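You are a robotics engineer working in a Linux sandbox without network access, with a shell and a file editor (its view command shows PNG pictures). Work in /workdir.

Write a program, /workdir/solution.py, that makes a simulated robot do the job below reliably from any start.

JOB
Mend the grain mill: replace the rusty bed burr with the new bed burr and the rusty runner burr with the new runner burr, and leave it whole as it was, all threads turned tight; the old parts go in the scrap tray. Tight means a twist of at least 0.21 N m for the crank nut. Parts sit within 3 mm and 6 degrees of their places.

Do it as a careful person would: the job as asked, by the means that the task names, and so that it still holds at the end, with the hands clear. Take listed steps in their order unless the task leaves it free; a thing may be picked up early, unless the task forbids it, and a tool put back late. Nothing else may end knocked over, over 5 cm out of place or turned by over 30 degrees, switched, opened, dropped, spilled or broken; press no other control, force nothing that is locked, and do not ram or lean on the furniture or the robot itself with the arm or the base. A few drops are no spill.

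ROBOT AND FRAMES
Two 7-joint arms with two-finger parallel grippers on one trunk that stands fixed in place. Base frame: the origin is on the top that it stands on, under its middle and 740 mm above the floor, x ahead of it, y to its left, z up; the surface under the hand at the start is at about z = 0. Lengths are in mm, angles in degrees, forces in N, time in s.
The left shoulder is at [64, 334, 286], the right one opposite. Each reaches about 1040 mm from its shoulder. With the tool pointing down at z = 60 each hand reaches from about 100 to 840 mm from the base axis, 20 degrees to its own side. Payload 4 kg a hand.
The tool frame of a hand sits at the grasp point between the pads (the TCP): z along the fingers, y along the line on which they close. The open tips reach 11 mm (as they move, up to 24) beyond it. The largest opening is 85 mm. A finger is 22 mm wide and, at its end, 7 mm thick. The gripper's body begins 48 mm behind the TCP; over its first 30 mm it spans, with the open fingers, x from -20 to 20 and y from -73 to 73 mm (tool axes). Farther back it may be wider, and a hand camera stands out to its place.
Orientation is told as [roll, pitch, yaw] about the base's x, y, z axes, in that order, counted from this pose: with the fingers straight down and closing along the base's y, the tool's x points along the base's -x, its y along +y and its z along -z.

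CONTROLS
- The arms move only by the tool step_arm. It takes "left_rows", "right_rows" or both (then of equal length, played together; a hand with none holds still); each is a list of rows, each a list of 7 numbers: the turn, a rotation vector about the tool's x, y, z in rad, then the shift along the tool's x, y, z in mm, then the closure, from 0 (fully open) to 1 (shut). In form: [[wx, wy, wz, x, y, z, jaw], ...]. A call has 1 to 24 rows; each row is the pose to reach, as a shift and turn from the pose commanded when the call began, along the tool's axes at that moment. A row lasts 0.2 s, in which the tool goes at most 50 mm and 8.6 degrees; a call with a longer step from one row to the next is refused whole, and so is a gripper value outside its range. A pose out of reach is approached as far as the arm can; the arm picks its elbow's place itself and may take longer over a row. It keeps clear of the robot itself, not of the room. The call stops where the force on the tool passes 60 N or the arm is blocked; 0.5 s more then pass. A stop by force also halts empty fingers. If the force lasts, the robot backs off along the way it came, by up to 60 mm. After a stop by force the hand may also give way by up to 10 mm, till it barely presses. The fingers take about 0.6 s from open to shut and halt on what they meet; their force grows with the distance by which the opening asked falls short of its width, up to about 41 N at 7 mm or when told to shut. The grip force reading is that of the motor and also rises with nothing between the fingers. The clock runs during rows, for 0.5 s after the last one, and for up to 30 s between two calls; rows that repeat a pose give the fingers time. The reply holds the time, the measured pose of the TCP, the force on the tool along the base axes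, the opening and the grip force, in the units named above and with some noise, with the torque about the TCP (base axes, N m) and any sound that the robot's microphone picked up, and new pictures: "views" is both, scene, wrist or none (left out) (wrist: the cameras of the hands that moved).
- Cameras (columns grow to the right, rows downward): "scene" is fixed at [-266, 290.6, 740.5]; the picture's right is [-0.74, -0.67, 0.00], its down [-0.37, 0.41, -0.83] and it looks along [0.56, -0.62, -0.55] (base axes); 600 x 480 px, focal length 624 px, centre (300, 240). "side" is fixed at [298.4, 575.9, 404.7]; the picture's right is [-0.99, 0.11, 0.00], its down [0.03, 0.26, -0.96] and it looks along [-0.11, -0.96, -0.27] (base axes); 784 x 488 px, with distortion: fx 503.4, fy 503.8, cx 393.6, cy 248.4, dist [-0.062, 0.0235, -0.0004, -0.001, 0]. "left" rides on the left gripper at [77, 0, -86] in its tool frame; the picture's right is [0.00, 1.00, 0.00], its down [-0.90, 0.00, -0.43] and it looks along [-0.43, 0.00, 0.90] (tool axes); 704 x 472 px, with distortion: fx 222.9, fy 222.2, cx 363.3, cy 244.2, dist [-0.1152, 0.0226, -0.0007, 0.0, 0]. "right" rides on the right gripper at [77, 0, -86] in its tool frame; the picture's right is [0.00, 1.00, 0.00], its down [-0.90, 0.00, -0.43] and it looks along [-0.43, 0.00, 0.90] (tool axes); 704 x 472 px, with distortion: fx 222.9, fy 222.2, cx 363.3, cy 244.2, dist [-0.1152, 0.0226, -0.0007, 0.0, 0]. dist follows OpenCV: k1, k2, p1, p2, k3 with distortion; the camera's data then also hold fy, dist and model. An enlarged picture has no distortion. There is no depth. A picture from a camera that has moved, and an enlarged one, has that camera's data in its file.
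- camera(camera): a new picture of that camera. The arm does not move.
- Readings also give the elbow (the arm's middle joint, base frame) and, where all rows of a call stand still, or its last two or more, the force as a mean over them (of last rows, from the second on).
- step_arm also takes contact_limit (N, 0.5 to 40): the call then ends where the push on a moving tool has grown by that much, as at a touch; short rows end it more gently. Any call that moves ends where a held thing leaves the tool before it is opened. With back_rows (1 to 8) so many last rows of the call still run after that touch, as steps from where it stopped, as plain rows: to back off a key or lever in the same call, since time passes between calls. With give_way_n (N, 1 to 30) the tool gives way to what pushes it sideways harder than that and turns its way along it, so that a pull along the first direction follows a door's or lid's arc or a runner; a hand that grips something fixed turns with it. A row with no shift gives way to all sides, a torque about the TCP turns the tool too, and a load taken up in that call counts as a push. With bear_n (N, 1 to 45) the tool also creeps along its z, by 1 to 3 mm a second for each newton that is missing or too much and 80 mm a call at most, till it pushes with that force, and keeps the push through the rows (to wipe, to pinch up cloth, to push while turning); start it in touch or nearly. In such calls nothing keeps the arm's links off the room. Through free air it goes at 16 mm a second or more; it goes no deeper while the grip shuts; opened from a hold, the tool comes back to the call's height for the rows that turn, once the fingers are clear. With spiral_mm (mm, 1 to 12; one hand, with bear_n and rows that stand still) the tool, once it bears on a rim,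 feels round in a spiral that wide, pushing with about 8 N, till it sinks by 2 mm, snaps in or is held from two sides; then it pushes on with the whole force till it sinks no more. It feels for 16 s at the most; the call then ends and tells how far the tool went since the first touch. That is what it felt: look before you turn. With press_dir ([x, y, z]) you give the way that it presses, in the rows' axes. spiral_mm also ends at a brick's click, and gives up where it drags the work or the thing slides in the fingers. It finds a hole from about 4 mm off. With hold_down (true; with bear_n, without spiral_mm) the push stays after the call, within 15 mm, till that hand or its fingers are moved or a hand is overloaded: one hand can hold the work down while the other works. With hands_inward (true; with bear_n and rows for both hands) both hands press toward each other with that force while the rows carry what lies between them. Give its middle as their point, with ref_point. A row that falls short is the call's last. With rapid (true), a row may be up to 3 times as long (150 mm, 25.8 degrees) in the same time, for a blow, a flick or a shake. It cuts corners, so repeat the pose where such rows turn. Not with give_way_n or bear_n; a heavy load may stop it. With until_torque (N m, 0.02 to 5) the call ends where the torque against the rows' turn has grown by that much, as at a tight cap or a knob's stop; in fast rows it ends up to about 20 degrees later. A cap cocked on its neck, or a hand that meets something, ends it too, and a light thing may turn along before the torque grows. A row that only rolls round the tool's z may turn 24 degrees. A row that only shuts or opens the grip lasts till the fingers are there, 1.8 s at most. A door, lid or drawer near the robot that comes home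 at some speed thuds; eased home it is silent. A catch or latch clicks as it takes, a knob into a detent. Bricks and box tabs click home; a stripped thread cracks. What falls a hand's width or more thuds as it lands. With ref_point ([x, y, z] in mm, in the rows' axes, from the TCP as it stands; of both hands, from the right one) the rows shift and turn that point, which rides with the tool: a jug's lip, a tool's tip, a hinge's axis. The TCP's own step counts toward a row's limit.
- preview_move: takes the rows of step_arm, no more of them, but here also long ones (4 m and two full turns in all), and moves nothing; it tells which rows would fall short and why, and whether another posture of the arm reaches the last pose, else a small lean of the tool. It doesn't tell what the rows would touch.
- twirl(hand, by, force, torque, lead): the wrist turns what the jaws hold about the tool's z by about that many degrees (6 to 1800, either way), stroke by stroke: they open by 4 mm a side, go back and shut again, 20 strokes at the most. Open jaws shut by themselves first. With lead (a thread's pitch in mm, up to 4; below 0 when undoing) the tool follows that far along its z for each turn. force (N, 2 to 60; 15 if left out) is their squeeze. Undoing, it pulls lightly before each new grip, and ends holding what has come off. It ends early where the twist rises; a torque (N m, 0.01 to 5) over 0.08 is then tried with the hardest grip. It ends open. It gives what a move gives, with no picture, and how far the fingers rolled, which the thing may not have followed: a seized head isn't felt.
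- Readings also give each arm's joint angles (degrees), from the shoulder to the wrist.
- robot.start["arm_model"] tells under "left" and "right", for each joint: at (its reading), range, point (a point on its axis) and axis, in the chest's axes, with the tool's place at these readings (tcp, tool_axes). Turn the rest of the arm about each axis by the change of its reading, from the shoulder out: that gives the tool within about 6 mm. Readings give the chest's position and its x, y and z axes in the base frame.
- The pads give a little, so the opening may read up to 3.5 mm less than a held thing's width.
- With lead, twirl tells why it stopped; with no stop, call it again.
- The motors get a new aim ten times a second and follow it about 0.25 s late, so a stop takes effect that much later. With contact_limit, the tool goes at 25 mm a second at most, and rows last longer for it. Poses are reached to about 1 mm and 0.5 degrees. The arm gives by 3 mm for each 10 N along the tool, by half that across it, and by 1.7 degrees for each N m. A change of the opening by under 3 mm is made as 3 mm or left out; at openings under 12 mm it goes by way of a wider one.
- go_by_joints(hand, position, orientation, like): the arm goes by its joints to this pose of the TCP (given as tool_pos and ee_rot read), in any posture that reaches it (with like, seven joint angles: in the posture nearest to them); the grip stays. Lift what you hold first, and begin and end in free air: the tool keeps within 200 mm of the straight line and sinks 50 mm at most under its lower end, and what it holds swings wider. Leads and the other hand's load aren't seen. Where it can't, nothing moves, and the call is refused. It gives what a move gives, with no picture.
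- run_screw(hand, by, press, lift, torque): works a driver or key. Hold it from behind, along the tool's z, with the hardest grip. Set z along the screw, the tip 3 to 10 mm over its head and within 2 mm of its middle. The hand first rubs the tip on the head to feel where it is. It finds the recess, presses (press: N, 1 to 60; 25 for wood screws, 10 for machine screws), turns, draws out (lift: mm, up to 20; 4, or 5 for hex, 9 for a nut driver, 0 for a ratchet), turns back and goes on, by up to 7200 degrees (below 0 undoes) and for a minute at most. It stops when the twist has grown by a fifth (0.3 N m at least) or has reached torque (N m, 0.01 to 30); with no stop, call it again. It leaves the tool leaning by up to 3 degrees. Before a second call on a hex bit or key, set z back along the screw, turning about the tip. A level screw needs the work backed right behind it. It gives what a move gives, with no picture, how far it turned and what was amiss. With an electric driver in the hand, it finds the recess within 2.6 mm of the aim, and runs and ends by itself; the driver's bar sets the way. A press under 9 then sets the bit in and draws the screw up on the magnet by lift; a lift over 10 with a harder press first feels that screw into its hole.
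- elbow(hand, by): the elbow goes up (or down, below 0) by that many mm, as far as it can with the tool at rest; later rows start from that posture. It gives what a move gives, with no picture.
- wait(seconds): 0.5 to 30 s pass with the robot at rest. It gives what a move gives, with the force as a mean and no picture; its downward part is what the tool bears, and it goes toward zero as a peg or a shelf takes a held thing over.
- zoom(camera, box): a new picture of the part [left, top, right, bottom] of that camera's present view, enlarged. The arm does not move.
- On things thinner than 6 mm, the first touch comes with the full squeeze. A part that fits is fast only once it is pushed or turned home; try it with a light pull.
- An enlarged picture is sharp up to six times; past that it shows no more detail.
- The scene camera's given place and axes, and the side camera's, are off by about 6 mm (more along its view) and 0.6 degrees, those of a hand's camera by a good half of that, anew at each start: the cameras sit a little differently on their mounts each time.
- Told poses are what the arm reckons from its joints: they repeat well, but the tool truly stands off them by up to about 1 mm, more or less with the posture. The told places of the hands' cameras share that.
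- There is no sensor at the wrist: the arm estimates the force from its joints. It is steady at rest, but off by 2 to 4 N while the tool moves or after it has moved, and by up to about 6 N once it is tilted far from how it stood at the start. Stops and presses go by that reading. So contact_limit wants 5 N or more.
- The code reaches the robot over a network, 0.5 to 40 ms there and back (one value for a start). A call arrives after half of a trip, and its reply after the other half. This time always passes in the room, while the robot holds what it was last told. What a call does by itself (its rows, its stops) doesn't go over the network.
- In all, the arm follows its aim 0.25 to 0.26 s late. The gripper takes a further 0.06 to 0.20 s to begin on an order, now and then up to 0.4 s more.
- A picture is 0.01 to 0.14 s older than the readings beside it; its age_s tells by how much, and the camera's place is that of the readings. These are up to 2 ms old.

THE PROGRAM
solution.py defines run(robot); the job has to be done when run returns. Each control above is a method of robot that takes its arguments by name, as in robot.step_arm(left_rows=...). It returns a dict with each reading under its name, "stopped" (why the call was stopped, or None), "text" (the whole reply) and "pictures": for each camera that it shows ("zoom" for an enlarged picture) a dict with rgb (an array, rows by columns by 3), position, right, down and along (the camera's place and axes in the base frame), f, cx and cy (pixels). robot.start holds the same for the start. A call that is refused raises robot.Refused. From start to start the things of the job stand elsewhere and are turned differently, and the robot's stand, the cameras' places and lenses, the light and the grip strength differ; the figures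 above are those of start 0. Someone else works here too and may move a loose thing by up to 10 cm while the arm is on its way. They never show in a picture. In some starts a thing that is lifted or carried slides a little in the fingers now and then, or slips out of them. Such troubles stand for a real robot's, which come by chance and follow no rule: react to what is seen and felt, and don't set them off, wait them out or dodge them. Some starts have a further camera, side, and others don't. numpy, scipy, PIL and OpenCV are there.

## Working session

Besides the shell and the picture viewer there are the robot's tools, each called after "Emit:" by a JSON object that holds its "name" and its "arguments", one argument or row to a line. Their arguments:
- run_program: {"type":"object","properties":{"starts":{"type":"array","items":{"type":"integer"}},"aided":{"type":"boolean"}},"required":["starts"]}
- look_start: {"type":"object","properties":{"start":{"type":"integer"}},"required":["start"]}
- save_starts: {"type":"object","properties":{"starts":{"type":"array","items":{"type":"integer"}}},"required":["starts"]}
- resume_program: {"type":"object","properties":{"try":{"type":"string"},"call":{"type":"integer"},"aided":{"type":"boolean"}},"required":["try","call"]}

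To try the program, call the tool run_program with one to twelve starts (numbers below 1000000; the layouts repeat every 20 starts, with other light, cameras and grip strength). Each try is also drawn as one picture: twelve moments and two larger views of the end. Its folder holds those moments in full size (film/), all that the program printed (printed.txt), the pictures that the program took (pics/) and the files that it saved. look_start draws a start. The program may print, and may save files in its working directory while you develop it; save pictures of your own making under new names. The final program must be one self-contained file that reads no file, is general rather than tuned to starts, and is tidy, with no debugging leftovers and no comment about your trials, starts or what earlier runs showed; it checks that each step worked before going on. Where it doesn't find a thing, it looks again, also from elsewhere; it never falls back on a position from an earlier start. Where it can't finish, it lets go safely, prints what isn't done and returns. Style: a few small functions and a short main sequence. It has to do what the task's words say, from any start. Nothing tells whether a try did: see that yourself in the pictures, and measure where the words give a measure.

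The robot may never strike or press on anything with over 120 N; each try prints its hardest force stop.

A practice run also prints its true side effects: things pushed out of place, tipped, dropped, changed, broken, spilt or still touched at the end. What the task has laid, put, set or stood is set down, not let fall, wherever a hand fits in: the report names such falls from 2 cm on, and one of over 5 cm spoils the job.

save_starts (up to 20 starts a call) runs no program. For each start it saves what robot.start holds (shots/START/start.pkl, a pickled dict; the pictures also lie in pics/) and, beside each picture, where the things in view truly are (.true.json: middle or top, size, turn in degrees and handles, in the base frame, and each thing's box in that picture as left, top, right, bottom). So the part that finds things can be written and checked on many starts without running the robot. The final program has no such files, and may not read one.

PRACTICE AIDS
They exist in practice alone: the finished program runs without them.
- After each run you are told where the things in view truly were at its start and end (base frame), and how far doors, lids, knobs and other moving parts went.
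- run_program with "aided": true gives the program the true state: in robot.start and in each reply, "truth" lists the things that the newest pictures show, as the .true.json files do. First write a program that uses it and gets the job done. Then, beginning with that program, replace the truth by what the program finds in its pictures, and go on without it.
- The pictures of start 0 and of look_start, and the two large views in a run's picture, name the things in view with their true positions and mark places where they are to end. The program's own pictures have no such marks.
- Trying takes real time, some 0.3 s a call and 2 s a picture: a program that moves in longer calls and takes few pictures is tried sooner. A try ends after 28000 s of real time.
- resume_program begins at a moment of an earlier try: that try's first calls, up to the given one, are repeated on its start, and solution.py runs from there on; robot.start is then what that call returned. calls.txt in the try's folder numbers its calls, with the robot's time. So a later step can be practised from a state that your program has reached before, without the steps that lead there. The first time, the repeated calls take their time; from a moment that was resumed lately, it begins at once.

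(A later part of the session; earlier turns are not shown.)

```bash
cd /workdir && cat src/a_base.py src/a_dev.py src/b_vision.py
```

```text
"""Mend the grain mill: swap both rusty burrs for the new ones and put it together again.

Lengths are in mm and angles in degrees, in the base frame. A pose is a 4 x 4 matrix. A part's
frame lies at the middle of its underside. A hand's heading is the way that its camera stands
out, and its tilt is how far the fingers point that way.
"""
from dataclasses import dataclass, field
from functools import cached_property, partial
from itertools import product

import cv2
import numpy as np
from scipy.optimize import least_squares
from scipy.spatial import ConvexHull
from scipy.spatial.transform import Rotation

UP = np.array([0.0, 0.0, 1.0])
TIP_Z = 189.0      # top of the spindle
PLATE_Z = 81.0     # top of the mill's box
CELL = 2.5         # of the table maps
GRID_X, GRID_Y = np.meshgrid(np.arange(-100, 760, CELL), np.arange(-680, 680, CELL))


class Failed(Exception):
    """A step went wrong; it may work when it is started anew."""


class Hopeless(Exception):
    """The job cannot be finished."""


# ---------------------------------------------------------------- geometry

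def wrap(angle, period=360):
    return (angle + period / 2) % period - period / 2


def unit(heading):
    return np.array([np.cos(np.radians(heading)), np.sin(np.radians(heading)), 0.0 * heading])


def bearing(vector):
    return np.degrees(np.arctan2(vector[1], vector[0]))


def pose(position, yaw=0.0, pitch=0.0, roll=0.0):
    matrix = np.eye(4)
    matrix[:3, :3] = Rotation.from_euler("xyz", [roll, pitch, yaw], degrees=True).as_matrix()
    matrix[:3, 3] = position
    return matrix


def tool_pose(position, heading, tilt=0.0, roll=0.0):
    return pose(position, heading + 180, tilt, roll) @ np.diag([-1.0, 1.0, -1.0, 1.0])


def tool_angles(tool):
    """Heading, tilt and roll of a tool pose."""
    roll, tilt, yaw = Rotation.from_matrix(tool[:3, :3] * [-1, 1, -1]).as_euler("xyz", degrees=True)
    return yaw + 180, tilt, roll


def shifted(matrix, by):
    return pose(by) @ matrix


def apply(matrix, points):
    return points @ matrix[:3, :3].T + matrix[:3, 3]


def yaw_of(matrix):
    return bearing(matrix[:3, 0])


def lean_of(matrix):
    return np.degrees(np.arccos(np.clip(matrix[2, 2], -1, 1)))


def likeness(tools, tool):
    """1 for the same pose, and little once it is 50 mm or 25 degrees away."""
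    cosine = (np.einsum("...ij,ij->...", tools[..., :3, :3], tool[:3, :3]) - 1) / 2
    return np.exp(-((tools - tool)[..., :3, 3] ** 2).sum(-1) / 35 ** 2 - 20 * (1 - cosine))


def gap(a, b):
    """Level distance between two poses."""
    return np.linalg.norm(a[:2, 3] - b[:2, 3])

import time, pickle
_T0 = time.time(); _LOG = open("log.txt", "w"); _TRUTH = {}; _N = [0, 0]; _LAST = [None]; _FREE = []
def LOG(*a): print(*a, file=_LOG, flush=True)
def P(m): return "(%.1f %.1f %.1f y%.1f l%.1f)" % (*m[:3, 3], yaw_of(m), lean_of(m))
def LOGCALL(arm, control, a):
    r = arm.reading; g = lambda k: r[arm.side + "_" + k]; _N[0] += 1
    opt = " ".join(f"{k}={v}" for k, v in a.items() if k in ("contact_limit", "bear_n", "spiral_mm", "until_torque", "give_way_n"))
    ex = " | ".join(l for l in r["text"].split("\n") if not l.startswith(("left_", "right_", "chest", "t:", "left joints", "right joints", "stopped")))
    n = len(a.get(arm.side + "_rows", []))
    LOG("  #%d [%d] t%.1f" % (_N[0], time.time() - _T0, r["t"]), arm.side[0], control[:5], n, opt, "p", g("tool_pos"), "r", g("ee_rot"), "F", g("contact_force"), "Tz", g("wrist_torque")[2], "w", g("grip_width"), "gf", g("finger_force"), "q", [int(v) for v in g("joint angles")], (r["stopped"] or "")[:90], ex[:300])
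def LOGPIC(arm, r):
    _N[0] += 1; _LAST[0] = r.get("truth")
    for t in r.get("truth") or []:
        if t and "centre" in t: _TRUTH[t["name"]] = t
def TRUE(part):
    t = _TRUTH.get({"hopper": "mill hopper", "crank": "mill crank"}.get(part.name, part.name), None)
    if not t: return ""
    c = np.array(t["centre"], float) - [0, 0, part.height / 2]
    if part.name == "crank": c -= 41 * unit(t["yaw"])
    return "TRUE (%.1f %.1f %.1f y%.0f l%.0f)" % (*c, t["yaw"], t["tilt"])
def SAVE(n, a): cv2.imwrite(n, a.astype(np.uint8) * 255)
def OVER(view, outline, where, text, guess, arm):
    pickle.dump(dict(picture={k: v for k, v in view.picture.items() if k != "rgb"}, mount=arm.mount, guess=guess, found=where, text=text, tool=arm.tool, hold=arm.hold if arm.part else None, truth=_LAST[0]), open("s%03d.pkl" % _N[0], "wb"))
    im = view.rgb[:, :, ::-1].copy(); _N[1] += 1
    for u in view.project(apply(where, outline[:, :3])): cv2.circle(im, tuple(int(x) for x in np.round(np.clip(u, -99, 9999) * 16)), 20, (255, 255, 0), -1, cv2.LINE_AA, 4)
    cv2.putText(im, "#%d %s" % (_N[0], text), (5, im.shape[0] - 10), 0, 0.8, (255, 255, 255), 2)
    cv2.imwrite("o%03d.jpg" % _N[0], im)
    LOG("      pic #%d" % _N[0], "mount", np.round(view.position - view.picture["position"], 2).tolist())
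def EXTRA(arm):
    for cam in (arm.side, "scene"):
        r = arm.robot.camera(camera=cam); LOGPIC(arm, r)
    LOG("EXTRA #%d" % _N[0], [(n, t["centre"], t["yaw"], t["tilt"]) for n, t in _TRUTH.items() if n.split()[0] in ("mill", "new", "rusty", "crank")])
def STAGE(bench, action, part):
    LOG("=====", action.__name__, part.name, "after call", _N[0], "t", bench.left.reading["t"])
    state = dict(mill=bench.mill, tray=bench.tray, bare=bench.bare, others=bench.others, mount=bench.left.mount, parts=[(p.pose, p.yaw) for p in bench.parts])
    pickle.dump(state, open("state_%s_%s.pkl" % (action.__name__, part.name.replace(" ", "_")), "wb"))
def EXAMINED(bench, part, point, floor, views, score, found):
    LOG("examined", part.name, "%.2f" % score, np.round(point), P(found) if views else None, "middle", np.round(apply(found, part.height / 2 * UP)) if views else None, _TRUTH.get({"hopper": "mill hopper", "crank": "mill crank"}.get(part.name, part.name)))
    pickle.dump(dict(pictures=[v.picture for v in views], mount=bench.left.mount, point=point, floor=floor, name=part.name, found=found, score=score, truth=dict(_TRUTH), mill=bench.mill), open("e%03d.pkl" % _N[0], "wb"))
    ims = []
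    for v in views:
        im = v.rgb[:, :, ::-1].copy()
        for u in v.project(apply(found, part.outline[:, :3])): cv2.circle(im, tuple(int(x) for x in np.round(np.clip(u, -99, 9999) * 16)), 24, (255, 255, 0), -1, cv2.LINE_AA, 4)
        ims.append(cv2.resize(im, (int(im.shape[1] * 400 / im.shape[0]), 400), interpolation=cv2.INTER_AREA))
    if ims: cv2.imwrite("e%03d.jpg" % _N[0], cv2.putText(np.hstack(ims), "#%d %s %.2f" % (_N[0], part.name, score), (5, 390), 0, 0.8, (255, 255, 255), 2))
def SEARCHED(bench, part, view):
    pickle.dump(dict(picture=view.picture, mount=bench.left.mount, name=part.name, truth=dict(_TRUTH), mill=bench.mill, others=bench.others, tray=bench.tray, parts=[(p.pose, p.missing) for p in bench.parts]), open("w%03d.pkl" % _N[0], "wb"))
_ROUTES = {}
def LOGROUTE(corners, room, reach):
    if len(_ROUTES) > 3000: [_ROUTES.pop(k) for k in list(_ROUTES)[:2000]]
    _ROUTES.pop(id(corners), None); _ROUTES[id(corners)] = (corners, room, reach)
# ---------------------------------------------------------------- pictures

def ramp(value, low, high):
    return np.clip((value - low) / (high - low), 0, 1)


def colour_maps(rgb):
    """How much each pixel looks like each material, from 0 to 1."""
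    red, green, blue = np.log(rgb.astype(np.float32) + 6).transpose(2, 0, 1)
    u, v, light = red - green, green - blue, rgb.max(2).astype(np.float32)
    grey = ramp(u + v, 0.45, 0.3) * ramp(u, -0.25, -0.15)
    wood = ramp(u + v, 0.3, 0.45) * ramp(u, 0.66, 0.56) * ramp(v / np.maximum(u, 0.01), 0.7, 0.9)
    wood *= ramp(v / np.maximum(u, 0.01), 3.4, 2.8) * ramp(light, 20, 35)
    return {"wood": wood, "steel": grey * ramp(light, 25, 45), "paper": grey * ramp(light, 110, 150),
            "green": ramp(u, -0.12, -0.25), "black": ramp(light, 60, 35),
            "brass": ramp(v, 0.7, 0.9) * ramp(u, 0.6, 0.5), "rust": ramp(u, 0.55, 0.7) * ramp(light, 40, 60)}


class View:
    """A picture with its camera; mount is that camera's error as a shift and a turn."""

    def __init__(self, picture, mount=np.zeros(6)):
        self.picture, self.rgb, self.colours = picture, picture["rgb"], None
        axes = np.array([picture[key] for key in ("right", "down", "along")], float).T
        self.position = picture["position"] + axes @ mount[:3]
        self.axes = axes @ Rotation.from_rotvec(np.radians(mount[3:])).as_matrix()

    def project(self, points):
        local = (points - self.position) @ self.axes
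        flat = local[..., :2] / np.maximum(local[..., 2:], 1e-3)
        if self.picture.get("dist") is not None:
            k1, k2 = self.picture["dist"][:2]
            r2 = np.minimum((flat ** 2).sum(-1, keepdims=True), 9)
            flat = flat * (1 + k1 * r2 + k2 * r2 ** 2)
        focal = [self.picture["f"], self.picture.get("fy", self.picture["f"])]
        return flat * focal + [self.picture["cx"], self.picture["cy"]]

    def scale(self, point):
        """Pixels to the mm at a point."""
        return self.picture["f"] / ((point - self.position) @ self.axes[:, 2])

    def sample(self, image, pixels):
        return cv2.remap(image, np.clip(pixels, -9, 9999).astype(np.float32), None, cv2.INTER_LINEAR)

    def shows(self, colour, points):
        """How much a 2-D array of points looks like a material."""
        self.colours = self.colours or colour_maps(self.rgb)
        return self.sample(self.colours[colour], self.project(points))

    def plane(self, colour, z):
        return self.shows(colour, np.dstack([GRID_X, GRID_Y, np.full_like(GRID_X, z)]))


def ring(inner, outer):
    return lambda x, y: (np.hypot(x, y) >= inner) & (np.hypot(x, y) <= outer)


def strip(x0, x1, y0, y1):
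    return lambda x, y: (x >= x0) & (x <= x1) & (abs(y) >= y0) & (abs(y) <= y1)


def match(views, marks, yaws=(0,), allowed=True, agree=1):
    """Best place on the table for marks (material, height, shape, weight): its score and pose.

    The score of a place is the mean over the `agree` views that show it best.
    """
    every = np.s_[::2, ::2] if len(yaws) * len(views) > 40 else np.s_[:, :]
    planes = [[view.plane(colour, z)[every].copy() for colour, z, _, _ in marks] for view in views]
    x, y = (grid[every] for grid in np.meshgrid(*[np.arange(-104, 105) * CELL] * 2))
    allowed, best = np.broadcast_to(allowed, GRID_X.shape)[every], (-np.inf, None)
    for yaw in yaws:
        c, s, _ = unit(yaw)
        masks = [shape(c * x + s * y, c * y - s * x) for _, _, shape, _ in marks]
        used = np.maximum(abs(x), abs(y)) <= np.maximum(abs(x), abs(y))[np.any(masks, 0)].max()
        kernels = [mask[used].reshape(used.any(0).sum(), -1) * mark[3] / mask.sum() for mask, mark in zip(masks, marks)]
        scores = [sum(cv2.filter2D(plane, -1, kernel, borderType=cv2.BORDER_CONSTANT)
                      for plane, kernel in zip(maps, kernels)) for maps in planes]
        score = np.where(allowed, np.sort(scores, 0)[-agree:].mean(0), -1)
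        at = np.unravel_index(score.argmax(), score.shape)
        if score[at] > best[0]:
            best = (float(score[at]), pose([GRID_X[every][at], GRID_Y[every][at], 0], yaw))
    return best


def around(place, radius):
    return np.hypot(GRID_X - place[0, 3], GRID_Y - place[1, 3]) < radius
```

```bash
cd /workdir && cat src/c_fit.py src/d_parts.py
```

```text
# ---------------------------------------------------------------- fitting outlines
# An outline has a row for each point on an edge: the point, the edge's direction and the normals
# of the two faces that meet there. The point shows if one of those is turned to the camera.

def circle(radius, z, face=1, side=0, count=40):
    out = np.array([unit(a) for a in np.arange(count) * 360 / count])
    return np.hstack([out * radius + z * UP, np.cross(UP, out), np.tile(face * UP, (count, 1)), side * out])


def line(start, end, face=1, side=(0, 0, 0), count=10):
    way = np.subtract(end, start)
    return np.array([[*(start + way * k), *(way / np.linalg.norm(way)), *(face * UP), *side]
                     for k in np.linspace(0.08, 0.92, count)])


def box(length, width, z, face=1, count=10):
    corners = np.array([[1, 1, 1], [-1, 1, 1], [-1, -1, 1], [1, -1, 1]]) * [length / 2, width / 2, z]
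    return np.vstack([line(corners[i - 1], corners[i], face, count=count) for i in range(4)])


def carried(poses, points):
    """The points as each of the poses places them."""
    return points @ poses[:, :3, :3].transpose(0, 2, 1) + poses[:, None, :3, 3]


def in_batches(function, poses):
    return np.hstack([function(some) for some in np.array_split(poses, len(poses) // 400 + 1)])


def edge_meter(view, near, blur):
    """A function that tells how well points with directions lie on the picture's edges, for many poses."""
    sigma = max(blur * view.scale(near), 0.8)
    image = cv2.GaussianBlur(np.log(view.rgb.astype(np.float32) + 25), (0, 0), sigma)
    gx, gy = (cv2.Sobel(image, -1, *d, scale=sigma / 8) for d in ((1, 0), (0, 1)))
    tensor = np.dstack([(gx * gx).sum(2), (gx * gy).sum(2), (gy * gy).sum(2)])

    def meter(poses, points, ways):
        pixels, ahead = (view.project(carried(poses, some)).astype(np.float32) for some in (points, points + ways))
        tx, ty = (ahead - pixels).transpose(2, 0, 1)
        xx, xy, yy = view.sample(tensor, pixels).transpose(2, 0, 1) / (tx * tx + ty * ty + 1e-9)
        across = np.sqrt(np.maximum(ty * ty * xx - 2 * tx * ty * xy + tx * tx * yy, 0))
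        along = np.sqrt(np.maximum(tx * tx * xx + 2 * tx * ty * xy + ty * ty * yy, 0))
        return np.maximum(across - along, 0) / (across + 0.08)
    return meter


def eyes_of(view, poses):
    """The camera's place in the frame of each pose."""
    return np.einsum("kij,ki->kj", poses[:, :3, :3], view.position - poses[:, :3, 3])


def showing(outline, eyes):
    points, _, *normals = np.split(outline, 4, axis=1)
    return np.any([eyes @ normal.T > (points * normal).sum(1) for normal in normals], 0)


def on_edges(view, outline, poses, blur):
    """How well an outline lies on the picture's edges at each pose, from 0 to 1."""
    meter = edge_meter(view, poses[0, :3, 3], blur)

    def mean(some):
        shown = showing(outline, eyes_of(view, some))
        return (meter(some, outline[:, :3], outline[:, 3:6]) * shown).sum(1) / np.maximum(shown.sum(1), 1)
    return in_batches(mean, poses)


def varied(poses, changes, pivot=np.zeros(3)):
    """Poses shifted (first three columns) and turned (last three) about a point of their own frame."""
    changes = np.array(changes, float)
    result = np.broadcast_to(poses, (len(changes), 4, 4)).copy()
    middles = carried(result, pivot[None])[:, 0] + changes[:, :3]
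    result[:, :3, :3] = Rotation.from_rotvec(np.radians(changes[:, 3:])).as_matrix() @ result[:, :3, :3]
    result[:, :3, 3] = middles - result[:, :3, :3] @ pivot
    return result


def fit(view, outline, guess, span=10.0, turn=0.0):
    """Slide an outline over the picture, within span and turn of the guess: its score and pose."""
    rough = max(span / 12, 0.3)
    for blur, reach, swing in ((rough, span, turn), (0.4, 1.5 * rough, turn), (0.18, 0.5, min(turn, 3)),
                               (0.18, 0.12, min(turn, 0.6))):
        steps = np.linspace(-reach, reach, 25 if reach == span else 9)
        yaws = np.linspace(-swing, swing, 31 if swing > 3 else 9 if swing else 1)
        poses = varied(guess, [[x, y, 0, 0, 0, yaw] for x in steps for y in steps for yaw in yaws])
        scores = on_edges(view, outline, poses, blur)
        guess = poses[scores.argmax()]
    return float(scores.max()), guess


# ---------------------------------------------------------------- fitting a part in any attitude

def all_edges(part, eyes):
    """A part's outline and the contours of its round walls, for many eyes: points, directions and which show."""
    x, radius, z = np.array([(x, radius * side, z) for x, radius, low, high in part.walls
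                             for z in np.arange(low + 1.5, high, 4) for side in (-1, 1)]).T
    axis, outline = np.c_[x, 0 * x, z], part.outline[::2]
    out = np.cross(UP, eyes[:, None] - axis)
    contours = axis + out * (radius / np.linalg.norm(out, axis=2))[..., None]
    points = np.hstack([np.broadcast_to(outline[:, :3], (len(eyes), len(outline), 3)), contours])
    _, widest, low, high = part.walls[0]
    share = ((low + high) / 2 - points[..., 2:]) / (eyes[:, None, 2:] - points[..., 2:])
    hidden = (share[..., 0] > 0) & (np.linalg.norm((points + share * (eyes[:, None] - points))[..., :2], axis=2) < widest - 1)
    shown = np.hstack([showing(outline, eyes), np.ones(contours.shape[:2], bool)]) & ~hidden
    return points, np.vstack([outline[:, 3:6], np.tile(UP, (len(axis), 1))]), shown


def weigh(views, part, poses, blur):
    """For each pose, how well its edges and colour match the pictures, and the share of its edges that shows."""
    def evidence(view, meter, some):
        points, ways, shown = all_edges(part, eyes_of(view, some))
        match = (meter(some, points, ways) * shown).sum(1) / shown.sum(1)
        return match * (0.5 + 0.5 * view.shows(part.colour, carried(some, part.core)).mean(1)), shown.mean(1)
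    near = poses[:, :3, 3].mean(0)
    return np.mean([in_batches(partial(evidence, view, edge_meter(view, near, blur)), poses) for view in views], 0)


def evolve(views, part, poses, freedom, random):
    """Keep the best poses and vary them ever less: the last one's worth, score and pose."""
    for blur, keep, brood in ((3, 200, 1), (2.5, 100, 20), (1.8, 40, 30), (1.2, 16, 60), (0.8, 8, 100), (0.5, 4, 150),
                              (0.35, 2, 250), (0.3, 1, 300)):
        changes = random.normal(size=(len(poses), brood, 6)) * blur * freedom
        changes *= random.uniform(size=(1, brood, 1)) * (np.arange(brood) > 0)[:, None]
        poses = varied(np.repeat(poses, brood, 0), changes.reshape(-1, 6), part.middle)
        scores, shown = weigh(views, part, poses, blur)
        sunk = np.maximum(-carried(poses, part.shell[::3])[..., 2].min(1) - 2 * blur, 0)
        worth = ((scores - 0.08 - sunk / 50) * np.sqrt(shown)).reshape(-1, brood)
        best = np.argsort(-worth.max(1))[:keep]
        best = best * brood + worth[best].argmax(1)
        poses = poses[best]
    return worth.max(), float(scores[best[0]]), poses[0]


def fit_freely(views, part, point, floor):
    """Fit a part near a point to several pictures, resting on a floor or else leaning: its score and pose."""
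    random, count, hull = np.random.default_rng(0), 9000, ConvexHull(part.shell)
    corners = hull.points[hull.simplices]
    areas = np.linalg.norm(np.cross(corners[:, 1] - corners[:, 0], corners[:, 2] - corners[:, 0]), axis=1)
    faces = hull.equations[random.choice(len(areas), count, p=areas / areas.sum())]
    faces[::4] = [0, 0, -1, 0]
    poses = np.tile(np.eye(4), (count, 1, 1))
    angles = [-bearing(faces.T), 180 - np.degrees(np.arccos(np.clip(faces[:, 2], -1, 1))), random.uniform(0, 360, count)]
    poses[:, :3, :3] = Rotation.from_euler("zyz", np.transpose(angles), degrees=True).as_matrix()
    poses[:, :3, 3] = point + random.normal(size=(count, 3)) * 11 - poses[:, :3, :3] @ part.middle
    poses[:, 2, 3] = floor - faces[:, 3]
    resting = evolve(views, part, poses, np.array([1.5, 1.5, 0, 0, 0, 5]), random)
    poses[::6] = resting[2]
    poses = varied(poses, random.normal(size=(count, 6)) * [4, 4, 7, 20, 20, 10] + [0, 0, 5, 0, 0, 0], part.middle)
    leaning = evolve(views, part, poses, np.array([1.2, 1.2, 1.2, 3, 3, 3]), random)
    LOG("resting %.3f %.2f" % resting[:2], P(resting[2]), "leaning %.3f %.2f" % leaning[:2], P(leaning[2]))  # DEV
    _FREE[:] = resting, leaning  # DEV
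    return (leaning if leaning[0] > 1.25 * resting[0] else resting)[1:]
# ---------------------------------------------------------------- the things

@dataclass(eq=False)
class Handle:
    """A cylinder of a part that the fingers can take."""
    width: float
    tip_z: float        # height of the fingertips over its foot
    foot: np.ndarray = field(default_factory=lambda: np.eye(4))
    headings: tuple = tuple(range(0, 360, 10))
    tilts: tuple = tuple(range(-117, 118, 9))

    def grips(self, **choice):
        """Tool poses on it, in the part's frame, for all or the chosen headings and tilts."""
        found, tip = [], finger_reach(self.width)
        for tilt in choice.get("tilts", self.tilts):
            tool = tool_pose([0, 0, 0], 0, tilt)
            on_axis = apply(tool, np.array([-np.clip(tilt / 9, -7, 7), 0, tip - max(abs(tilt) - 27, 0) / 9]))
            lowest = apply(tool, np.array([[-11, 0, tip], [11, 0, tip]]))[:, 2].min()
            found.append(shifted(tool, [-on_axis[0], -on_axis[1], self.tip_z - lowest]))
        turns = np.array([self.foot @ pose([0, 0, 0], heading) for heading in choice.get("headings", self.headings)])
        return (turns[:, None] @ found).reshape(-1, 4, 4)


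@dataclass(eq=False)
class Part:
    name: str
    colour: str
    seat_z: float       # height of its underside in the mill
    handles: list       # the first is the one to mount it by
    tilts: tuple        # of the hand that mounts it; a tilt lets the spindle pass the palm
    period: float       # the turn after which it looks the same, 0 if it is round
    solids: list        # upright prisms round it: x, half length, radius, height
    walls: list         # its round walls, the widest first: x, radius, bottom, top
    outline: np.ndarray
    pose: np.ndarray = None
    missing: bool = False   # then pose is only where it was last believed to be
    yaw: float = 0.0        # of its seat

    @property
    def height(self):
        return max(solid[3] for solid in self.solids)

    @property
    def radius(self):
        return self.solids[0][2]

    @property
    def middle(self):
        return self.solids[0][3] / 2 * UP

    @cached_property
    def core(self):
        """Points inside it."""
        return np.array([[x + a * np.cos(k), 0, height * (k % 3 + 1) / 4] + 0.7 * radius * unit(15 * k)
                         for x, a, radius, height in self.solids[:2] for k in range(24)])

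    @cached_property
    def shell(self):
        """Its outermost points."""
        rims = [circle(radius, z, count=24)[:, :3] + [x, 0, 0] for x, radius, *ends in self.walls for z in ends]
        points = np.vstack([self.outline[:, :3], *rims])
        return points[ConvexHull(points).vertices]

    def hull(self, where):
        return apply(where, self.shell)

    def underside(self, where):
        return self.hull(where)[:, 2].min()

    def lose(self, where, how):
        self.pose, self.missing = where, True
        raise Failed(f"the {self.name} {how}")


def both_ways(width, tip_z, height):
    return [Handle(width, tip_z), Handle(width, tip_z, pose(height * UP, pitch=180))]


def bed_burr(name, colour):
    outline = np.vstack([circle(28.8, 12, 1, 1), circle(29, 0, -1, 1), box(18.5, 18.5, 12), box(18.5, 18.5, 0, -1)])
    return Part(name, colour, 92, both_ways(58, 1.2, 12), (27,), 90, [(0, 0, 29, 12)], [(0, 29, 0, 12)], outline)


def runner_burr(name, colour):
    outline = np.vstack([circle(28.6, 12, 1, 1), circle(29, 0, -1, 1, 20), circle(10, 58, 1, 1, 20), box(14, 14, 68),
                         circle(4.4, 68, count=20), circle(4.4, 0, -1, count=10)])
    return Part(name, colour, 104, [Handle(20, 31), Handle(58, -2)], (38, 20, 0), 90, [(0, 0, 29, 12), (0, 0, 10, 68)],
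                [(0, 29, 0, 12), (0, 10, 14, 58)], outline)


def mill_hopper():
    outline = np.vstack([circle(28.5, 77, 1, 1), circle(25.7, 77), circle(39, 0, -1, 1)])
    walls = [(0, 36, 4, 40), (0, 26.5, 49, 73)]
    return Part("hopper", "green", PLATE_Z, [Handle(57, 58)], (0,), 0, [(0, 0, 39, 77)], walls, outline)


def mill_crank():
    faces = [[circle(15, z, face, face < 0), box(14.5, 14.5, z, face)] for z, face in ((12, 1), (0, -1))]
    bar = [line([18, 8 * side, z], [x, 6.3 * side, z], face, (0, side * (face < 0), 0))
           for side in (-1, 1) for x, z, face in ((72, 7.5, 1), (92, 3.5, -1))]
    handles = [Handle(30, 2, headings=(-10, 0, 10), tilts=(0, 14, 28)),
               Handle(30, 2, headings=(165, 180, 195), tilts=(0, -14, -28)), Handle(22, 17, pose([85, 0, 0])),
               Handle(22, 8, pose([85, 0, 40], pitch=180), (-10, 0, 10, 170, 180, 190), range(-36, 37, 9)),
               Handle(22, 6, pose([85, 0, 40], pitch=180), (80, 90, 100, 260, 270, 280), (-63, -54, 54, 63))]
    solids = [(0, 0, 15, 12), (45, 33, 8, 8), (85, 0, 11, 40)]
    return Part("crank", "black", 162, handles, (0,), 360, solids, [(0, 15, 0, 12), (85, 11, 18, 38)],
                np.vstack([*faces[0], *faces[1], *bar]))


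def crank_nut():
    outline = np.vstack([circle(4.3, 15), circle(14.3, 15), circle(14.3, 4, -1), circle(10, 0, -1), circle(4.3, 0, -1)])
    return Part("crank nut", "brass", 174, both_ways(29, 3.5, 15), (0,), 0, [(0, 0, 14.5, 15)],
                [(0, 14.7, 4, 15), (0, 10, 0, 4)], outline)


def frame(length, width, band):
    return lambda x, y: strip(-length - band, length + band, 0, width + band)(x, y) & ~strip(-length, length, 0, width)(x, y)


TIP = np.vstack([circle(3, 0), circle(4, -1, count=20)])
TRAY_RIM = box(199, 119, 22, count=20)
DISC_MARKS = [("steel", 12, ring(15, 27), 1), ("steel", 4, ring(34, 44), -1)]
MILL_MARKS = [("green", PLATE_Z, strip(-58, 58, 0, 58), 0.7), ("green", PLATE_Z, frame(68, 68, 20), -0.4),
              ("brass", TIP_Z, ring(5, 12), 0.3)]
TRAY_MARKS = [("steel", 10, strip(-88, 88, 0, 48), 0.7), ("steel", 15, frame(106, 66, 16), -0.7),
              ("wood", 10, strip(-88, 88, 0, 48), -0.3), ("wood", 15, frame(106, 66, 16), 0.3)]
LEAFLET_MARKS = [("paper", 8, strip(4, 16, 0, 205), 0.5), ("paper", 45, strip(30, 36, 0, 205), 0.2),
                 ("wood", 0, strip(-22, -6, 0, 205), 0.3), ("paper", 0, strip(-22, -6, 0, 205), -0.3),
                 ("paper", 8, strip(4, 16, 220, 250), -0.3), ("paper", 45, strip(30, 36, 220, 250), -0.2)]

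# Obstacles are upright prisms with rounded corners: x, y, half length, half width, radius, height.
MILL_SOLIDS = [(0, 0, 80, 80, 0, 18), (0, 0, 64, 64, 0, PLATE_Z), (0, 0, 0, 0, 33, 92), (0, 0, 0, 0, 13, 104),
               (0, 0, 0, 0, 4, TIP_Z)]
TRAY_SOLIDS = [(0, 59, 100, 0, 2, 22), (0, -59, 100, 0, 2, 22), (99, 0, 0, 60, 2, 22), (-99, 0, 0, 60, 2, 22)]
LEAFLET_SOLIDS = [(100 + 9 * k, 0, 100 - 9 * k, 212, 0, 25 * k + 18) for k in range(11)]
TRUNK_SOLIDS = [(60, 330, 0, 0, 50, 999), (60, -330, 0, 0, 50, 999), (0, 0, 0, 0, 48, 110), (-20, 0, 90, 35, 0, 130),
                (-60, 0, 65, 0, 22, 200), (-80, 0, 65, 0, 22, 300), (-100, 0, 65, 0, 22, 999)]


def placed(where, solids):
    """Solids in the base frame: x, y, half length, half width, radius, top, yaw."""
    return [(*apply(where, np.array([x, y, 0.0]))[:2], a, b, radius, where[2, 3] + height, yaw_of(where))
            for x, y, a, b, radius, height in solids]


def bounds(part):
    """A part as obstacles."""
    if lean_of(part.pose) < 10:
        return placed(part.pose, [(x, 0, a, 0, radius, height) for x, a, radius, height in part.solids])
    points = part.hull(part.pose)
    middle, radius = cv2.minEnclosingCircle(points[:, :2].astype(np.float32))
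    return [(*middle, 0, 0, radius, points[:, 2].max(), 0)]


def beside(points, obstacles):
    """Level distance from each point to each obstacle."""
    x, y, a, b, radius, _, yaw = np.array(obstacles, np.float32).T
    dx, dy = points[..., :1] - x, points[..., 1:2] - y
    c, s = np.cos(np.radians(yaw)), np.sin(np.radians(yaw))
    return np.hypot(np.maximum(abs(c * dx + s * dy) - a, 0), np.maximum(abs(c * dy - s * dx) - b, 0)) - radius


def clearance(tools, balls, obstacles):
    """Least room between the obstacles and balls (x, y, z, radius, half height) that ride with each tool pose."""
    points = carried(tools, balls[:, :3]).astype(np.float32)
    over = points[..., 2:] - balls[:, 4:] - np.array(obstacles)[:, 5]
    return np.maximum(beside(points, obstacles) - balls[:, 3:4], over).min((1, 2))


def finger_reach(width):
    return np.interp(width, [17, 29, 42, 59, 72, 85], [24.7, 24, 22.6, 19.6, 16, 11])


def hand_balls(width):
    """The hand and wrist as balls in the tool frame; the first is the camera."""
    tip, half = finger_reach(width), width / 2
    balls = [(77, 0, -100, 28), (0, 0, -62, 20), (0, 0, -100, 42), (0, 0, -135, 42)]
    balls += [(0, 0, z, 48) for z in range(-170, -330, -38)]
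    for side in (-1, 1):
        balls += [(x, side * (half + 4), tip - back, 4) for x in (-7, 7) for back in (4, 15, 27)]
        balls += [(0, side * (half + 12), tip - 42, 13), (0, side * (half / 2 + 32), -62, 20), (45, side * 20, -160, 32)]
    return np.array([(*ball, ball[3]) for ball in balls], float)
```

```bash
cd /workdir && cat src/e_arm.py src/f_bench.py
```

```text
# ---------------------------------------------------------------- an arm

TIME_LIMIT = 1800.0
UPPER_ARM, FOREARM, HAND = 420.8, 314.3, 309.5


class Arm:
    def __init__(self, robot, side):
        self.robot, self.side, self.reading = robot, side, robot.start
        self.sign = 1 if side == "left" else -1
        self.shoulder = np.array([*robot.start["arm_model"][side]["point"][0][:2], 0]) + robot.start["chest position"]
        self.mount = np.zeros(6)
        self.opening = 85.0
        self.part, self.hold = None, None   # what it holds, and its pose in the tool frame
        self.width = 0.0                    # of that part between the fingers
        self.parked = self.slipped = False
        self.refused = []                   # tool poses that it could not get to
        self.start_tool = self.tool

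    def read(self, name):
        return np.array(self.reading[f"{self.side}_{name}"], float)

    @property
    def tool(self):
        roll, tilt, yaw = self.read("ee_rot")
        return tool_pose(self.read("tool_pos"), yaw + 180, tilt, roll)

    def call(self, control, **arguments):
        """Run a control that moves the arm; tells whether it was stopped early."""
        try:
            self.reading = getattr(self.robot, control)(**arguments)
        except self.robot.Refused as refusal:
            raise Failed(f"the {self.side} arm refused a move: {refusal}") from refusal
        LOGCALL(self, control, arguments)  # DEV
        if self.part and not self.feels(self.width):
            part, self.part, self.slipped = self.part, None, True
            part.lose(self.tool @ self.hold, "slipped in the fingers")
        return bool(self.reading["stopped"])

    def feels(self, width):
        return abs(self.read("grip_width") - width + 1) < 3.5 and self.read("finger_force") > 10

    def rows(self, tools):
        steps = np.linalg.inv(self.tool) @ np.array(tools)
        turns = Rotation.from_matrix(steps[:, :3, :3]).as_rotvec()
        return [[*map(float, turn), *map(float, step[:3, 3]), 1 - self.opening / 85] for turn, step in zip(turns, steps)]

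    def step(self, rows, **options):
        return self.call("step_arm", **{f"{self.side}_rows": rows}, **options)

    def polar(self, tool):
        heading, tilt, roll = tool_angles(tool)
        offset = tool[:3, 3] - self.shoulder
        return np.array([bearing(offset), np.hypot(*offset[:2]), tool[2, 3], wrap(heading - bearing(offset)), tilt, roll])

    def from_polar(self, azimuth, radius, z, turn=0.0, tilt=0.0, roll=0.0):
        return tool_pose(self.shoulder * [1, 1, 0] + radius * unit(azimuth) + z * UP, azimuth + turn, tilt, roll)

    def path(self, corners, stride, swing=7.6):
        """Poses through the corners, on arcs round the shoulder and never twisting the wrist past its back."""
        poses = []
        for start, end in zip(corners, corners[1:]):
            a, b = self.polar(start), self.polar(end)
            d = b - a
            length = np.linalg.norm([np.radians(d[0]) * max(a[1], b[1]), d[1], d[2]])
            count = int(max(length / stride, np.hypot(abs(d[0] + d[3]) + abs(d[5]), d[4]) / swing)) + 1
            poses += [self.from_polar(*(a + d * k / count)) for k in range(1, count + 1)]
        return poses

    def move(self, *corners, stride=40.0, **options):
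        """Go through the corners; tells whether the hand was stopped or fell short."""
        poses = self.path([self.tool, *[corner for corner in corners for _ in range(2)][:-1]], stride)
        for first in range(0, len(poses), 22):
            some = poses[first:first + 22]
            if self.step(self.rows(some), **options) or np.linalg.norm((self.tool - some[-1])[:3, 3]) > 8:
                return True
        return False

    def settle(self, tool):
        """Take out what is left of the way to a pose."""
        if np.linalg.norm(self.tool[:3, 3] - tool[:3, 3]) > 1.3:
            self.move(tool, stride=10)

    def rise(self, by, stride=20.0):
        return self.move(shifted(self.tool, by * UP), stride=stride)

    def grip(self, opening):
        self.opening = float(np.clip(opening, 0, 85))
        self.step([[0, 0, 0, 0, 0, 0, 1 - self.opening / 85]] * 2)

    def reach(self, tools):
        """Margin of each tool pose to the ends of the arm's reach, to its easy turns and to the mast."""
        wrists = tools[:, :3, 3] - HAND * tools[:, :3, 2] - self.shoulder
        distance, azimuth = np.linalg.norm(wrists, axis=1), bearing(wrists.T)
        sag = np.arccos(np.clip((distance ** 2 + FOREARM ** 2 - UPPER_ARM ** 2) / (2 * distance * FOREARM), -1, 1))
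        slope = np.arcsin(wrists[:, 2] / distance) - sag
        forearms = np.cos(slope) * unit(azimuth) + np.outer(UP, np.sin(slope))
        forearms = np.einsum("ik,kij->jk", forearms, tools[:, :3, :3])
        bend, twist = np.degrees(np.arccos(np.clip(forearms[2], -1, 1))), bearing(forearms)
        turn = wrap(bearing(tools[:, :3, 0].T) - azimuth)
        past_mast = np.where(-self.sign * wrists[:, 1] > 300, 45 + wrists[:, 0] * 330 / (abs(wrists[:, 1]) + 1), 99)
        level = np.minimum(400 * (0.42 - abs(tools[:, 2, 1])), 600 * (-0.12 - tools[:, 2, 2]))
        return np.min([distance - 258, 716 - distance, 125 - abs(turn), 150 - abs(twist), 4 * (bend - 8), 3 * (118 - bend),
                       past_mast, level], 0) / 2

    def trust(self, tools):
        """Near 0 for tool poses like one that it could not get to, else 1."""
        return np.prod([np.ones(tools.shape[:-2]), *(1 - likeness(tools, tool) for tool in self.refused)], 0)

    def can_follow(self, *corners):
        paths = (self.path([self.tool, *corners], stride, stride / 4) for stride in (120, 180, 270, 400, 999))
        rows = self.rows(next(path for path in paths if len(path) <= 24))
        try:
            answer = self.robot.preview_move(**{f"{self.side}_rows": rows})["text"]
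        except self.robot.Refused as refusal:
            answer = str(refusal)
        LOGPIC(self, {}), LOG("preview", len(rows), answer[:300])  # DEV
        return "every row is in reach" in answer

    def unfold(self, azimuth, radius, z):
        """Go high over the table, with the elbow up and the wrist untwisted."""
        self.refused.clear()
        self.call("go_by_joints", hand=self.side, position=self.from_polar(azimuth, radius, z)[:3, 3].tolist(),
                  orientation=[0, 0, float(wrap(azimuth + 180))], like=[-self.sign * azimuth, 0, 0, 90, 0, 90, 0])

    def straighten(self):
        """Rise from where it is stuck and unfold there."""
        azimuth, radius, z = self.polar(self.tool)[:3]
        self.rise(max(330 - z, 1))
        self.unfold(np.clip(azimuth, -75, 75), np.clip(radius, 300, 420), 400)

    def look(self):
        reply = self.robot.camera(camera=self.side)
        LOGPIC(self, reply)  # DEV
        return View(reply["pictures"][self.side], self.mount)

    def zoom(self, points, margin):
        """An enlarged picture of these points, or None if they are out of view."""
        moved, lens = self.tool @ np.linalg.inv(self.start_tool), self.robot.start["pictures"][self.side]
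        axes = {key: moved[:3, :3] @ lens[key] for key in ("right", "down", "along")}
        view = View({**lens, **axes, "position": apply(moved, np.array(lens["position"]))}, self.mount)
        pixels, pad = view.project(points), margin * view.scale(points.mean(0))
        low = np.maximum(pixels.min(0) - pad, 0)
        high = np.minimum(pixels.max(0) + pad, np.array(view.rgb.shape[1::-1]) - 1)
        if pad < 0 or (high - low).min() < 8:
            return None
        reply = self.robot.zoom(camera=self.side, box=[int(v) for v in (*low, *high)])
        LOGPIC(self, reply)  # DEV
        return View(reply["pictures"]["zoom"], self.mount)
# ---------------------------------------------------------------- the bench

@dataclass
class Bench:
    """What is known of the table and the things on it."""
    left: Arm
    right: Arm
    nut: Part = field(default_factory=crank_nut)
    crank: Part = field(default_factory=mill_crank)
    hopper: Part = field(default_factory=mill_hopper)
    old_runner: Part = field(default_factory=lambda: runner_burr("rusty runner burr", "rust"))
    old_bed: Part = field(default_factory=lambda: bed_burr("rusty bed burr", "rust"))
    new_runner: Part = field(default_factory=lambda: runner_burr("new runner burr", "steel"))
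    new_bed: Part = field(default_factory=lambda: bed_burr("new bed burr", "steel"))
    mill: np.ndarray = None
    tray: np.ndarray = None
    bare: np.ndarray = None                         # map of where the table is known to be free
    others: list = field(default_factory=list)      # obstacles that the job has no use for

    @property
    def parts(self):
        return [self.nut, self.crank, self.hopper, self.old_runner, self.old_bed, self.new_runner, self.new_bed]

    def seat(self, part):
        return pose(self.mill[:3, 3] + part.seat_z * UP, part.yaw)

    def on_spindle(self, where):
        return gap(where, self.mill) < 6 and lean_of(where) < 7

    def fixtures(self):
        return placed(np.eye(4), TRUNK_SOLIDS) + self.others

    def obstacles(self, but=None):
        found = self.fixtures() + placed(self.mill, MILL_SOLIDS)
        found += placed(self.tray, TRAY_SOLIDS) if self.tray is not None else []
        known = [part for part in self.parts if part.pose is not None and not part.missing and part is not but]
        return found + [solid for part in known for solid in bounds(part)]

    def comfort(self, arm, part, width, tools, floor=0.0):
        """How well each tool pose suits taking or leaving a part that rests at this height; 0 if it does not."""
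        balls, result = hand_balls(width + 16), np.zeros(len(tools))
        lowest = (tools[:, 2, :3] @ balls[:, :3].T + tools[:, 2, 3:] - balls[:, 3]).min(1) - floor
        fine = np.flatnonzero((lowest > 0.3) & (abs(tools[:, 2, 1]) < 0.42))
        reach = np.minimum(arm.reach(tools[fine]), arm.reach(pose(110 * UP) @ tools[fine]))
        fine, reach = fine[reach > 3], reach[reach > 3]
        solids = [solid for solid in self.obstacles(part) if solid[5] > floor + 1]
        room = in_batches(partial(clearance, balls=balls, obstacles=solids), tools[fine])
        margin = np.min([reach, room, 25 * lowest[fine] - 5], 0)
        result[fine] = (margin > 3) * (np.minimum(margin, 25) + np.minimum(room, 60) / 20 + reach / 30 - 8 * tools[fine, 2, 2])
        return result


def load_balls(arm, tools):
    """The hand and what it holds as balls, for a way through these tool poses."""
    if not arm.part:
        return hand_balls(arm.opening)
    tipped = max(lean_of(tool @ arm.hold) for tool in tools) > 20
    return np.vstack([hand_balls(arm.width), [(*apply(arm.hold, np.array([x, 0, z])), a + radius, radius * tipped)
                                              for x, a, radius, height in arm.part.solids for z in (0, height)]])


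def detours(arm, target):
    """Lists of poses to go by, with their costs: up, across and down, with the hand leaning or set upright."""
    ends = []
    for end in (arm.polar(arm.tool), arm.polar(target)):
        raised = [(lift, end + [0, 0, lift, 0, 0, 0]) for lift in (0, 20, 50, 90, 140, 200, 270)]
        upright = [(lift + 60, [top, top * [1, 1, 1, 1, 0, 0]]) for lift, top in raised[2::2] if np.hypot(*end[4:]) > 5]
        ends.append([(lift, [top]) for lift, top in raised] + upright)
    for (up, first), (down, last) in product(*ends):
        halfway = (first[-1] + last[-1]) / 2
        for cost, via in ((0, []), (30, [halfway * [1, 0.8, 1, 1, 1, 1]]), (250, [(-55 * arm.sign, 400, 300, halfway[3])])):
            yield up + cost + down, first + via + last[::-1]


def routes(bench, arm, target):
    """Ways to a pose, each with whether it is plainly free and in reach; best first."""
    start, obstacles, found = arm.tool, bench.obstacles(arm.part), []
    if gap(start, target) > 80 or start[:3, 2] @ target[:3, 2] < 0.9:
        obstacles.append((0, 0, 999, 999, 0, 70, 0))    # keep above low things that were not noticed
    for cost, detour in sorted(detours(arm, target), key=lambda way: way[0]):
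        corners = [arm.from_polar(*corner) for corner in detour]
        poses = np.array(arm.path([corners[0], *corners], 20.0))
        room = min(clearance(poses, load_balls(arm, corners), obstacles).min(), 20)
        reach = np.clip(arm.reach(poses).min(), -24, 3)
        plain = room > 14 and reach == 3
        corners = [corner for corner in corners if min(abs(corner - end).max() for end in (start, target)) > 0.01]
        found.append((room + reach / 2 - cost / 100, plain, corners))
        LOGROUTE(corners, room, reach)  # DEV
        if plain and room == 20:
            break
    return [route[1:] for route in sorted(found, key=lambda route: -route[0])]


def travel(bench, arm, target):
    if arm.reading["t"] > TIME_LIMIT:
        raise Hopeless("the time is up")
    ways = routes(bench, arm, target)[:20:4]
    corners = next((corners for plain, corners in ways if plain or arm.can_follow(*corners, target)), ways[0][1])
    LOG("travel room %.0f reach %.0f via" % _ROUTES[id(corners)][1:], [round(c[2, 3]) for c in corners])  # DEV
    arm.parked = False
    if arm.move(*corners, target, stride=30.0 if arm.part else 40.0):
        arm.straighten()
        arm.refused.append(target)
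        raise Failed(f"the {arm.side} arm was held up on its way")
    if abs(np.sin(np.radians(arm.read("joint angles")[1:3])).prod()) > 0.4:
        arm.call("elbow", hand=arm.side, by=250)


def can_reach(bench, arm, tool):
    """Whether the arm can come down to a tool pose."""
    above = shifted(tool, 90 * UP)
    if arm.can_follow(*routes(bench, arm, above)[0][1], above, tool):
        return True
    arm.refused.append(tool)
    return False


def best_in_reach(bench, arm, scores, *tools):
    """Index of the best score whose tool poses the arm can get to, or None."""
    for _ in range(25):
        worth = scores * np.prod([arm.trust(some) for some in tools], 0)
        at = np.unravel_index(worth.argmax(), worth.shape)
        if worth[at] < 2:
            break
        LOG("try %.1f" % worth[at], *[np.round(arm.polar(some[at])) for some in tools])  # DEV
        if all(can_reach(bench, arm, some[at]) for some in tools):
            return at
    return None


def hover(bench, arm, point, unlike=()):
    """Bring the camera to where it sees a point, from another side than in those views; tells whether it can."""
    ahead, balls, obstacles = bearing(point - arm.shoulder), hand_balls(85), bench.obstacles()
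    tools = np.array([pose(point * [1, 1, 0], ahead + turn) @ tool_pose([-back, side, z], 0, tilt)
                      for z in (250, 320, 400) for back, tilt in ((40, 0), (130, 20), (-60, 0), (220, 35))
                      for turn in (0, -45, 45, -85, 85) for side in (0, -140, 140)])
    rays = carried(tools, balls[:1, :3])[:, 0] - point
    rays /= np.linalg.norm(rays, axis=1, keepdims=True)
    lines = point + rays[:, None] * np.arange(50, 200, 15)[:, None]
    hidden = ((beside(lines, obstacles) < 10) & (lines[..., 2:] < np.array(obstacles)[:, 5])).any((1, 2))
    news = [np.linalg.norm(rays - (view.position - point) / np.linalg.norm(view.position - point), axis=1) for view in unlike]
    room = np.minimum(clearance(tools, balls, obstacles), arm.reach(tools))
    worth = np.minimum(room, 20) + 15 * ~hidden + 20 * np.min([np.full(len(tools), 0.6), *news], 0) - np.arange(len(tools)) / 30
    at = best_in_reach(bench, arm, (room > 8) * worth, tools)
    if at is not None:
        arm.opening = 85.0
        travel(bench, arm, tools[at])
    return at is not None


def park(bench, arm):
    if not arm.parked:
        travel(bench, arm, arm.from_polar(*PARKING[arm.side]))
        arm.unfold(*PARKING[arm.side])
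        arm.parked = True


# ---------------------------------------------------------------- the first look round

PARKING = {"left": (45, 300, 450), "right": (-95, 300, 450)}
LOOKOUTS = [(-45, 280, 420), (0, 330, 400), (-70, 480, 400), (-35, 480, 400)]


def find_mill(bench, views):
    for lookout in LOOKOUTS:
        bench.left.unfold(*lookout)
        views.append(bench.left.look())
        score, bench.mill = match(views, MILL_MARKS, range(-45, 45, 9), agree=2)
        LOG("mill %.2f" % score, P(bench.mill))  # DEV
        if score > 0.55:
            return
    raise Failed("the mill was not found")


def calibrate(bench, views):
    """Look at the spindle's tip from several sides to learn both its place and the camera's error."""
    arm, tip, seen = bench.left, pose(bench.mill[:3, 3] + TIP_Z * UP), []
    outline, ahead = np.vstack([TIP, circle(4.3, 0), circle(14.3, 0)]), bearing(tip[:3, 3] - arm.shoulder)
    for turn, tilt, back, z in ((0, 0, 40, 330), (75, 0, 0, 250), (45, 30, 0, 270), (0, 0, 70, 250), (-75, 0, 0, 250)):
        travel(bench, arm, tool_pose(bench.mill[:3, 3] - back * unit(ahead + turn) + z * UP, ahead + turn, tilt))
        views.append(arm.look())
        view = arm.zoom(tip[None, :3, 3], 32)
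        score, found = fit(view, outline, tip, 16)
        if score > 0.25:
            tip = fit(view, TIP, found, 1)[1]
            seen.append((view, view.project(tip[:3, 3])))
        LOG("cal %.2f" % score, P(tip))  # DEV
    if len(seen) < 4:
        raise Failed("the crank nut was not found on the mill")

    def misses(x):
        off = [(View(view.picture, x[:6]).project(x[6:]) - pixel) / view.scale(x[6:]) for view, pixel in seen]
        return np.concatenate([np.ravel(off) / 0.25, x[:3] / 3.5, x[3:6] / 0.35, [(x[8] - TIP_Z) / 0.7]])
    solved = least_squares(misses, np.r_[np.zeros(6), tip[:3, 3]], loss="soft_l1").x
    LOG("calib", np.round(solved, 2), np.round(misses(solved)[:-7] * .25, 2))  # DEV
    arm.mount, bench.mill[:2, 3] = solved[:6], solved[6:8]


def note_mill(bench, views):
    """Note how the mill and its crank are turned, to put all back that way."""
    yaws = np.arange(-180, 180, 1.0)
    bars = np.array([[bench.mill[:3, 3] + r * unit(yaw) + 169 * UP for r in range(40, 70, 3)] for yaw in yaws])
    dark = sum(view.shows("black", bars).mean(1) for view in views)
    crank_yaw = bearing(sum(unit(yaw) for yaw in yaws[dark > 0.9 * dark.max()]))
    plates = [fit(views[0], box(*size, PLATE_Z, count=20), bench.mill, 2, 12) for size in ((120, 128), (128, 120))]
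    bench.mill = pose(bench.mill[:3, 3], yaw_of(max(plates, key=lambda plate: plate[0])[1]))
    LOG("crank yaw %.1f plate %.1f" % (crank_yaw, yaw_of(bench.mill)), [round(p[0], 2) for p in plates])  # DEV
    for part in bench.parts:
        part.yaw = yaw_of(bench.mill) if part in (bench.old_bed, bench.new_bed) else crank_yaw
        if part not in (bench.new_bed, bench.new_runner):
            part.pose = bench.seat(part)


def find_new_burrs(bench, views):
    """The two steel discs, told apart by a close look at one."""
    first = match(views, DISC_MARKS, agree=3)
    second = match(views, DISC_MARKS, allowed=~around(first[1], 50), agree=3)
    LOG("discs %.2f %.2f" % (first[0], second[0]), P(first[1]), P(second[1]))  # DEV
    burrs = [bench.new_bed, bench.new_runner]
    hover(bench, bench.left, first[1][:3, 3])
    views.append(bench.left.look())
    fits = [sight(bench.left, burr, first[1], 12) for burr in burrs]
    if fits[1][0] > fits[0][0]:
        burrs.reverse(), fits.reverse()
    burrs[0].pose, burrs[0].missing = fits[0][1], fits[0][0] < GOOD_FIT
    burrs[1].pose, burrs[1].missing = second[1], second[0] < 0.6


def note_table(bench, views):
    """Find the tray, the leaflet, the new burrs and whatever else stands on the table."""
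    score, tray = match(views, TRAY_MARKS, range(0, 180, 10), agree=2)
    bench.tray = tray if score > 0.75 else None
    LOG("tray %.2f" % score, P(tray))  # DEV
    score, leaflet = match(views, LEAFLET_MARKS, range(-30, 31, 3), agree=2)
    LOG("leaflet %.2f" % score, P(leaflet))  # DEV
    bench.others = placed(leaflet, LEAFLET_SOLIDS) if score > 0.5 else []
    find_new_burrs(bench, views)
    solid = [np.max([cv2.blur(view.plane("wood", z), (3, 3)) for view in views], 0) < 0.6 for z in (0, 25, 50, 75)]
    cells = np.dstack([GRID_X, GRID_Y])
    unknown = solid[0] & solid[1] & (beside(cells, bench.obstacles()).min(2) > 12)
    count, labels = cv2.connectedComponents(cv2.morphologyEx(unknown.astype(np.uint8), cv2.MORPH_OPEN, np.ones((7, 7))))
    for blob in (labels == k for k in range(1, count)):
        middle, radius = cv2.minEnclosingCircle(cells[blob].astype(np.float32))
        if radius < 90 and solid[0][around(pose([*middle, 0]), radius + 25) & ~blob].mean() < 0.35:
            bench.others.append((*middle, 0, 0, radius, 25 * sum(level[blob].mean() > 0.3 for level in solid) + 10, 0))
            LOG("other", np.round(bench.others[-1]))  # DEV
    own = [around(part.pose, 45) for part in (bench.new_bed, bench.new_runner) if not part.missing]
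    bench.bare = np.any([~solid[0], *own], 0)
    SAVE("bare.png", bench.bare)  # DEV


def survey(bench):
    start = bench.left.robot.start["pictures"]
    views = [View(start["right"]), View(start["left"])]
    bench.right.unfold(*PARKING["right"])
    bench.right.parked = True
    find_mill(bench, views)
    calibrate(bench, views)
    views[1:] = [View(view.picture, bench.left.mount) for view in views[1:]]
    note_mill(bench, views[-5:])
    note_table(bench, views)
```

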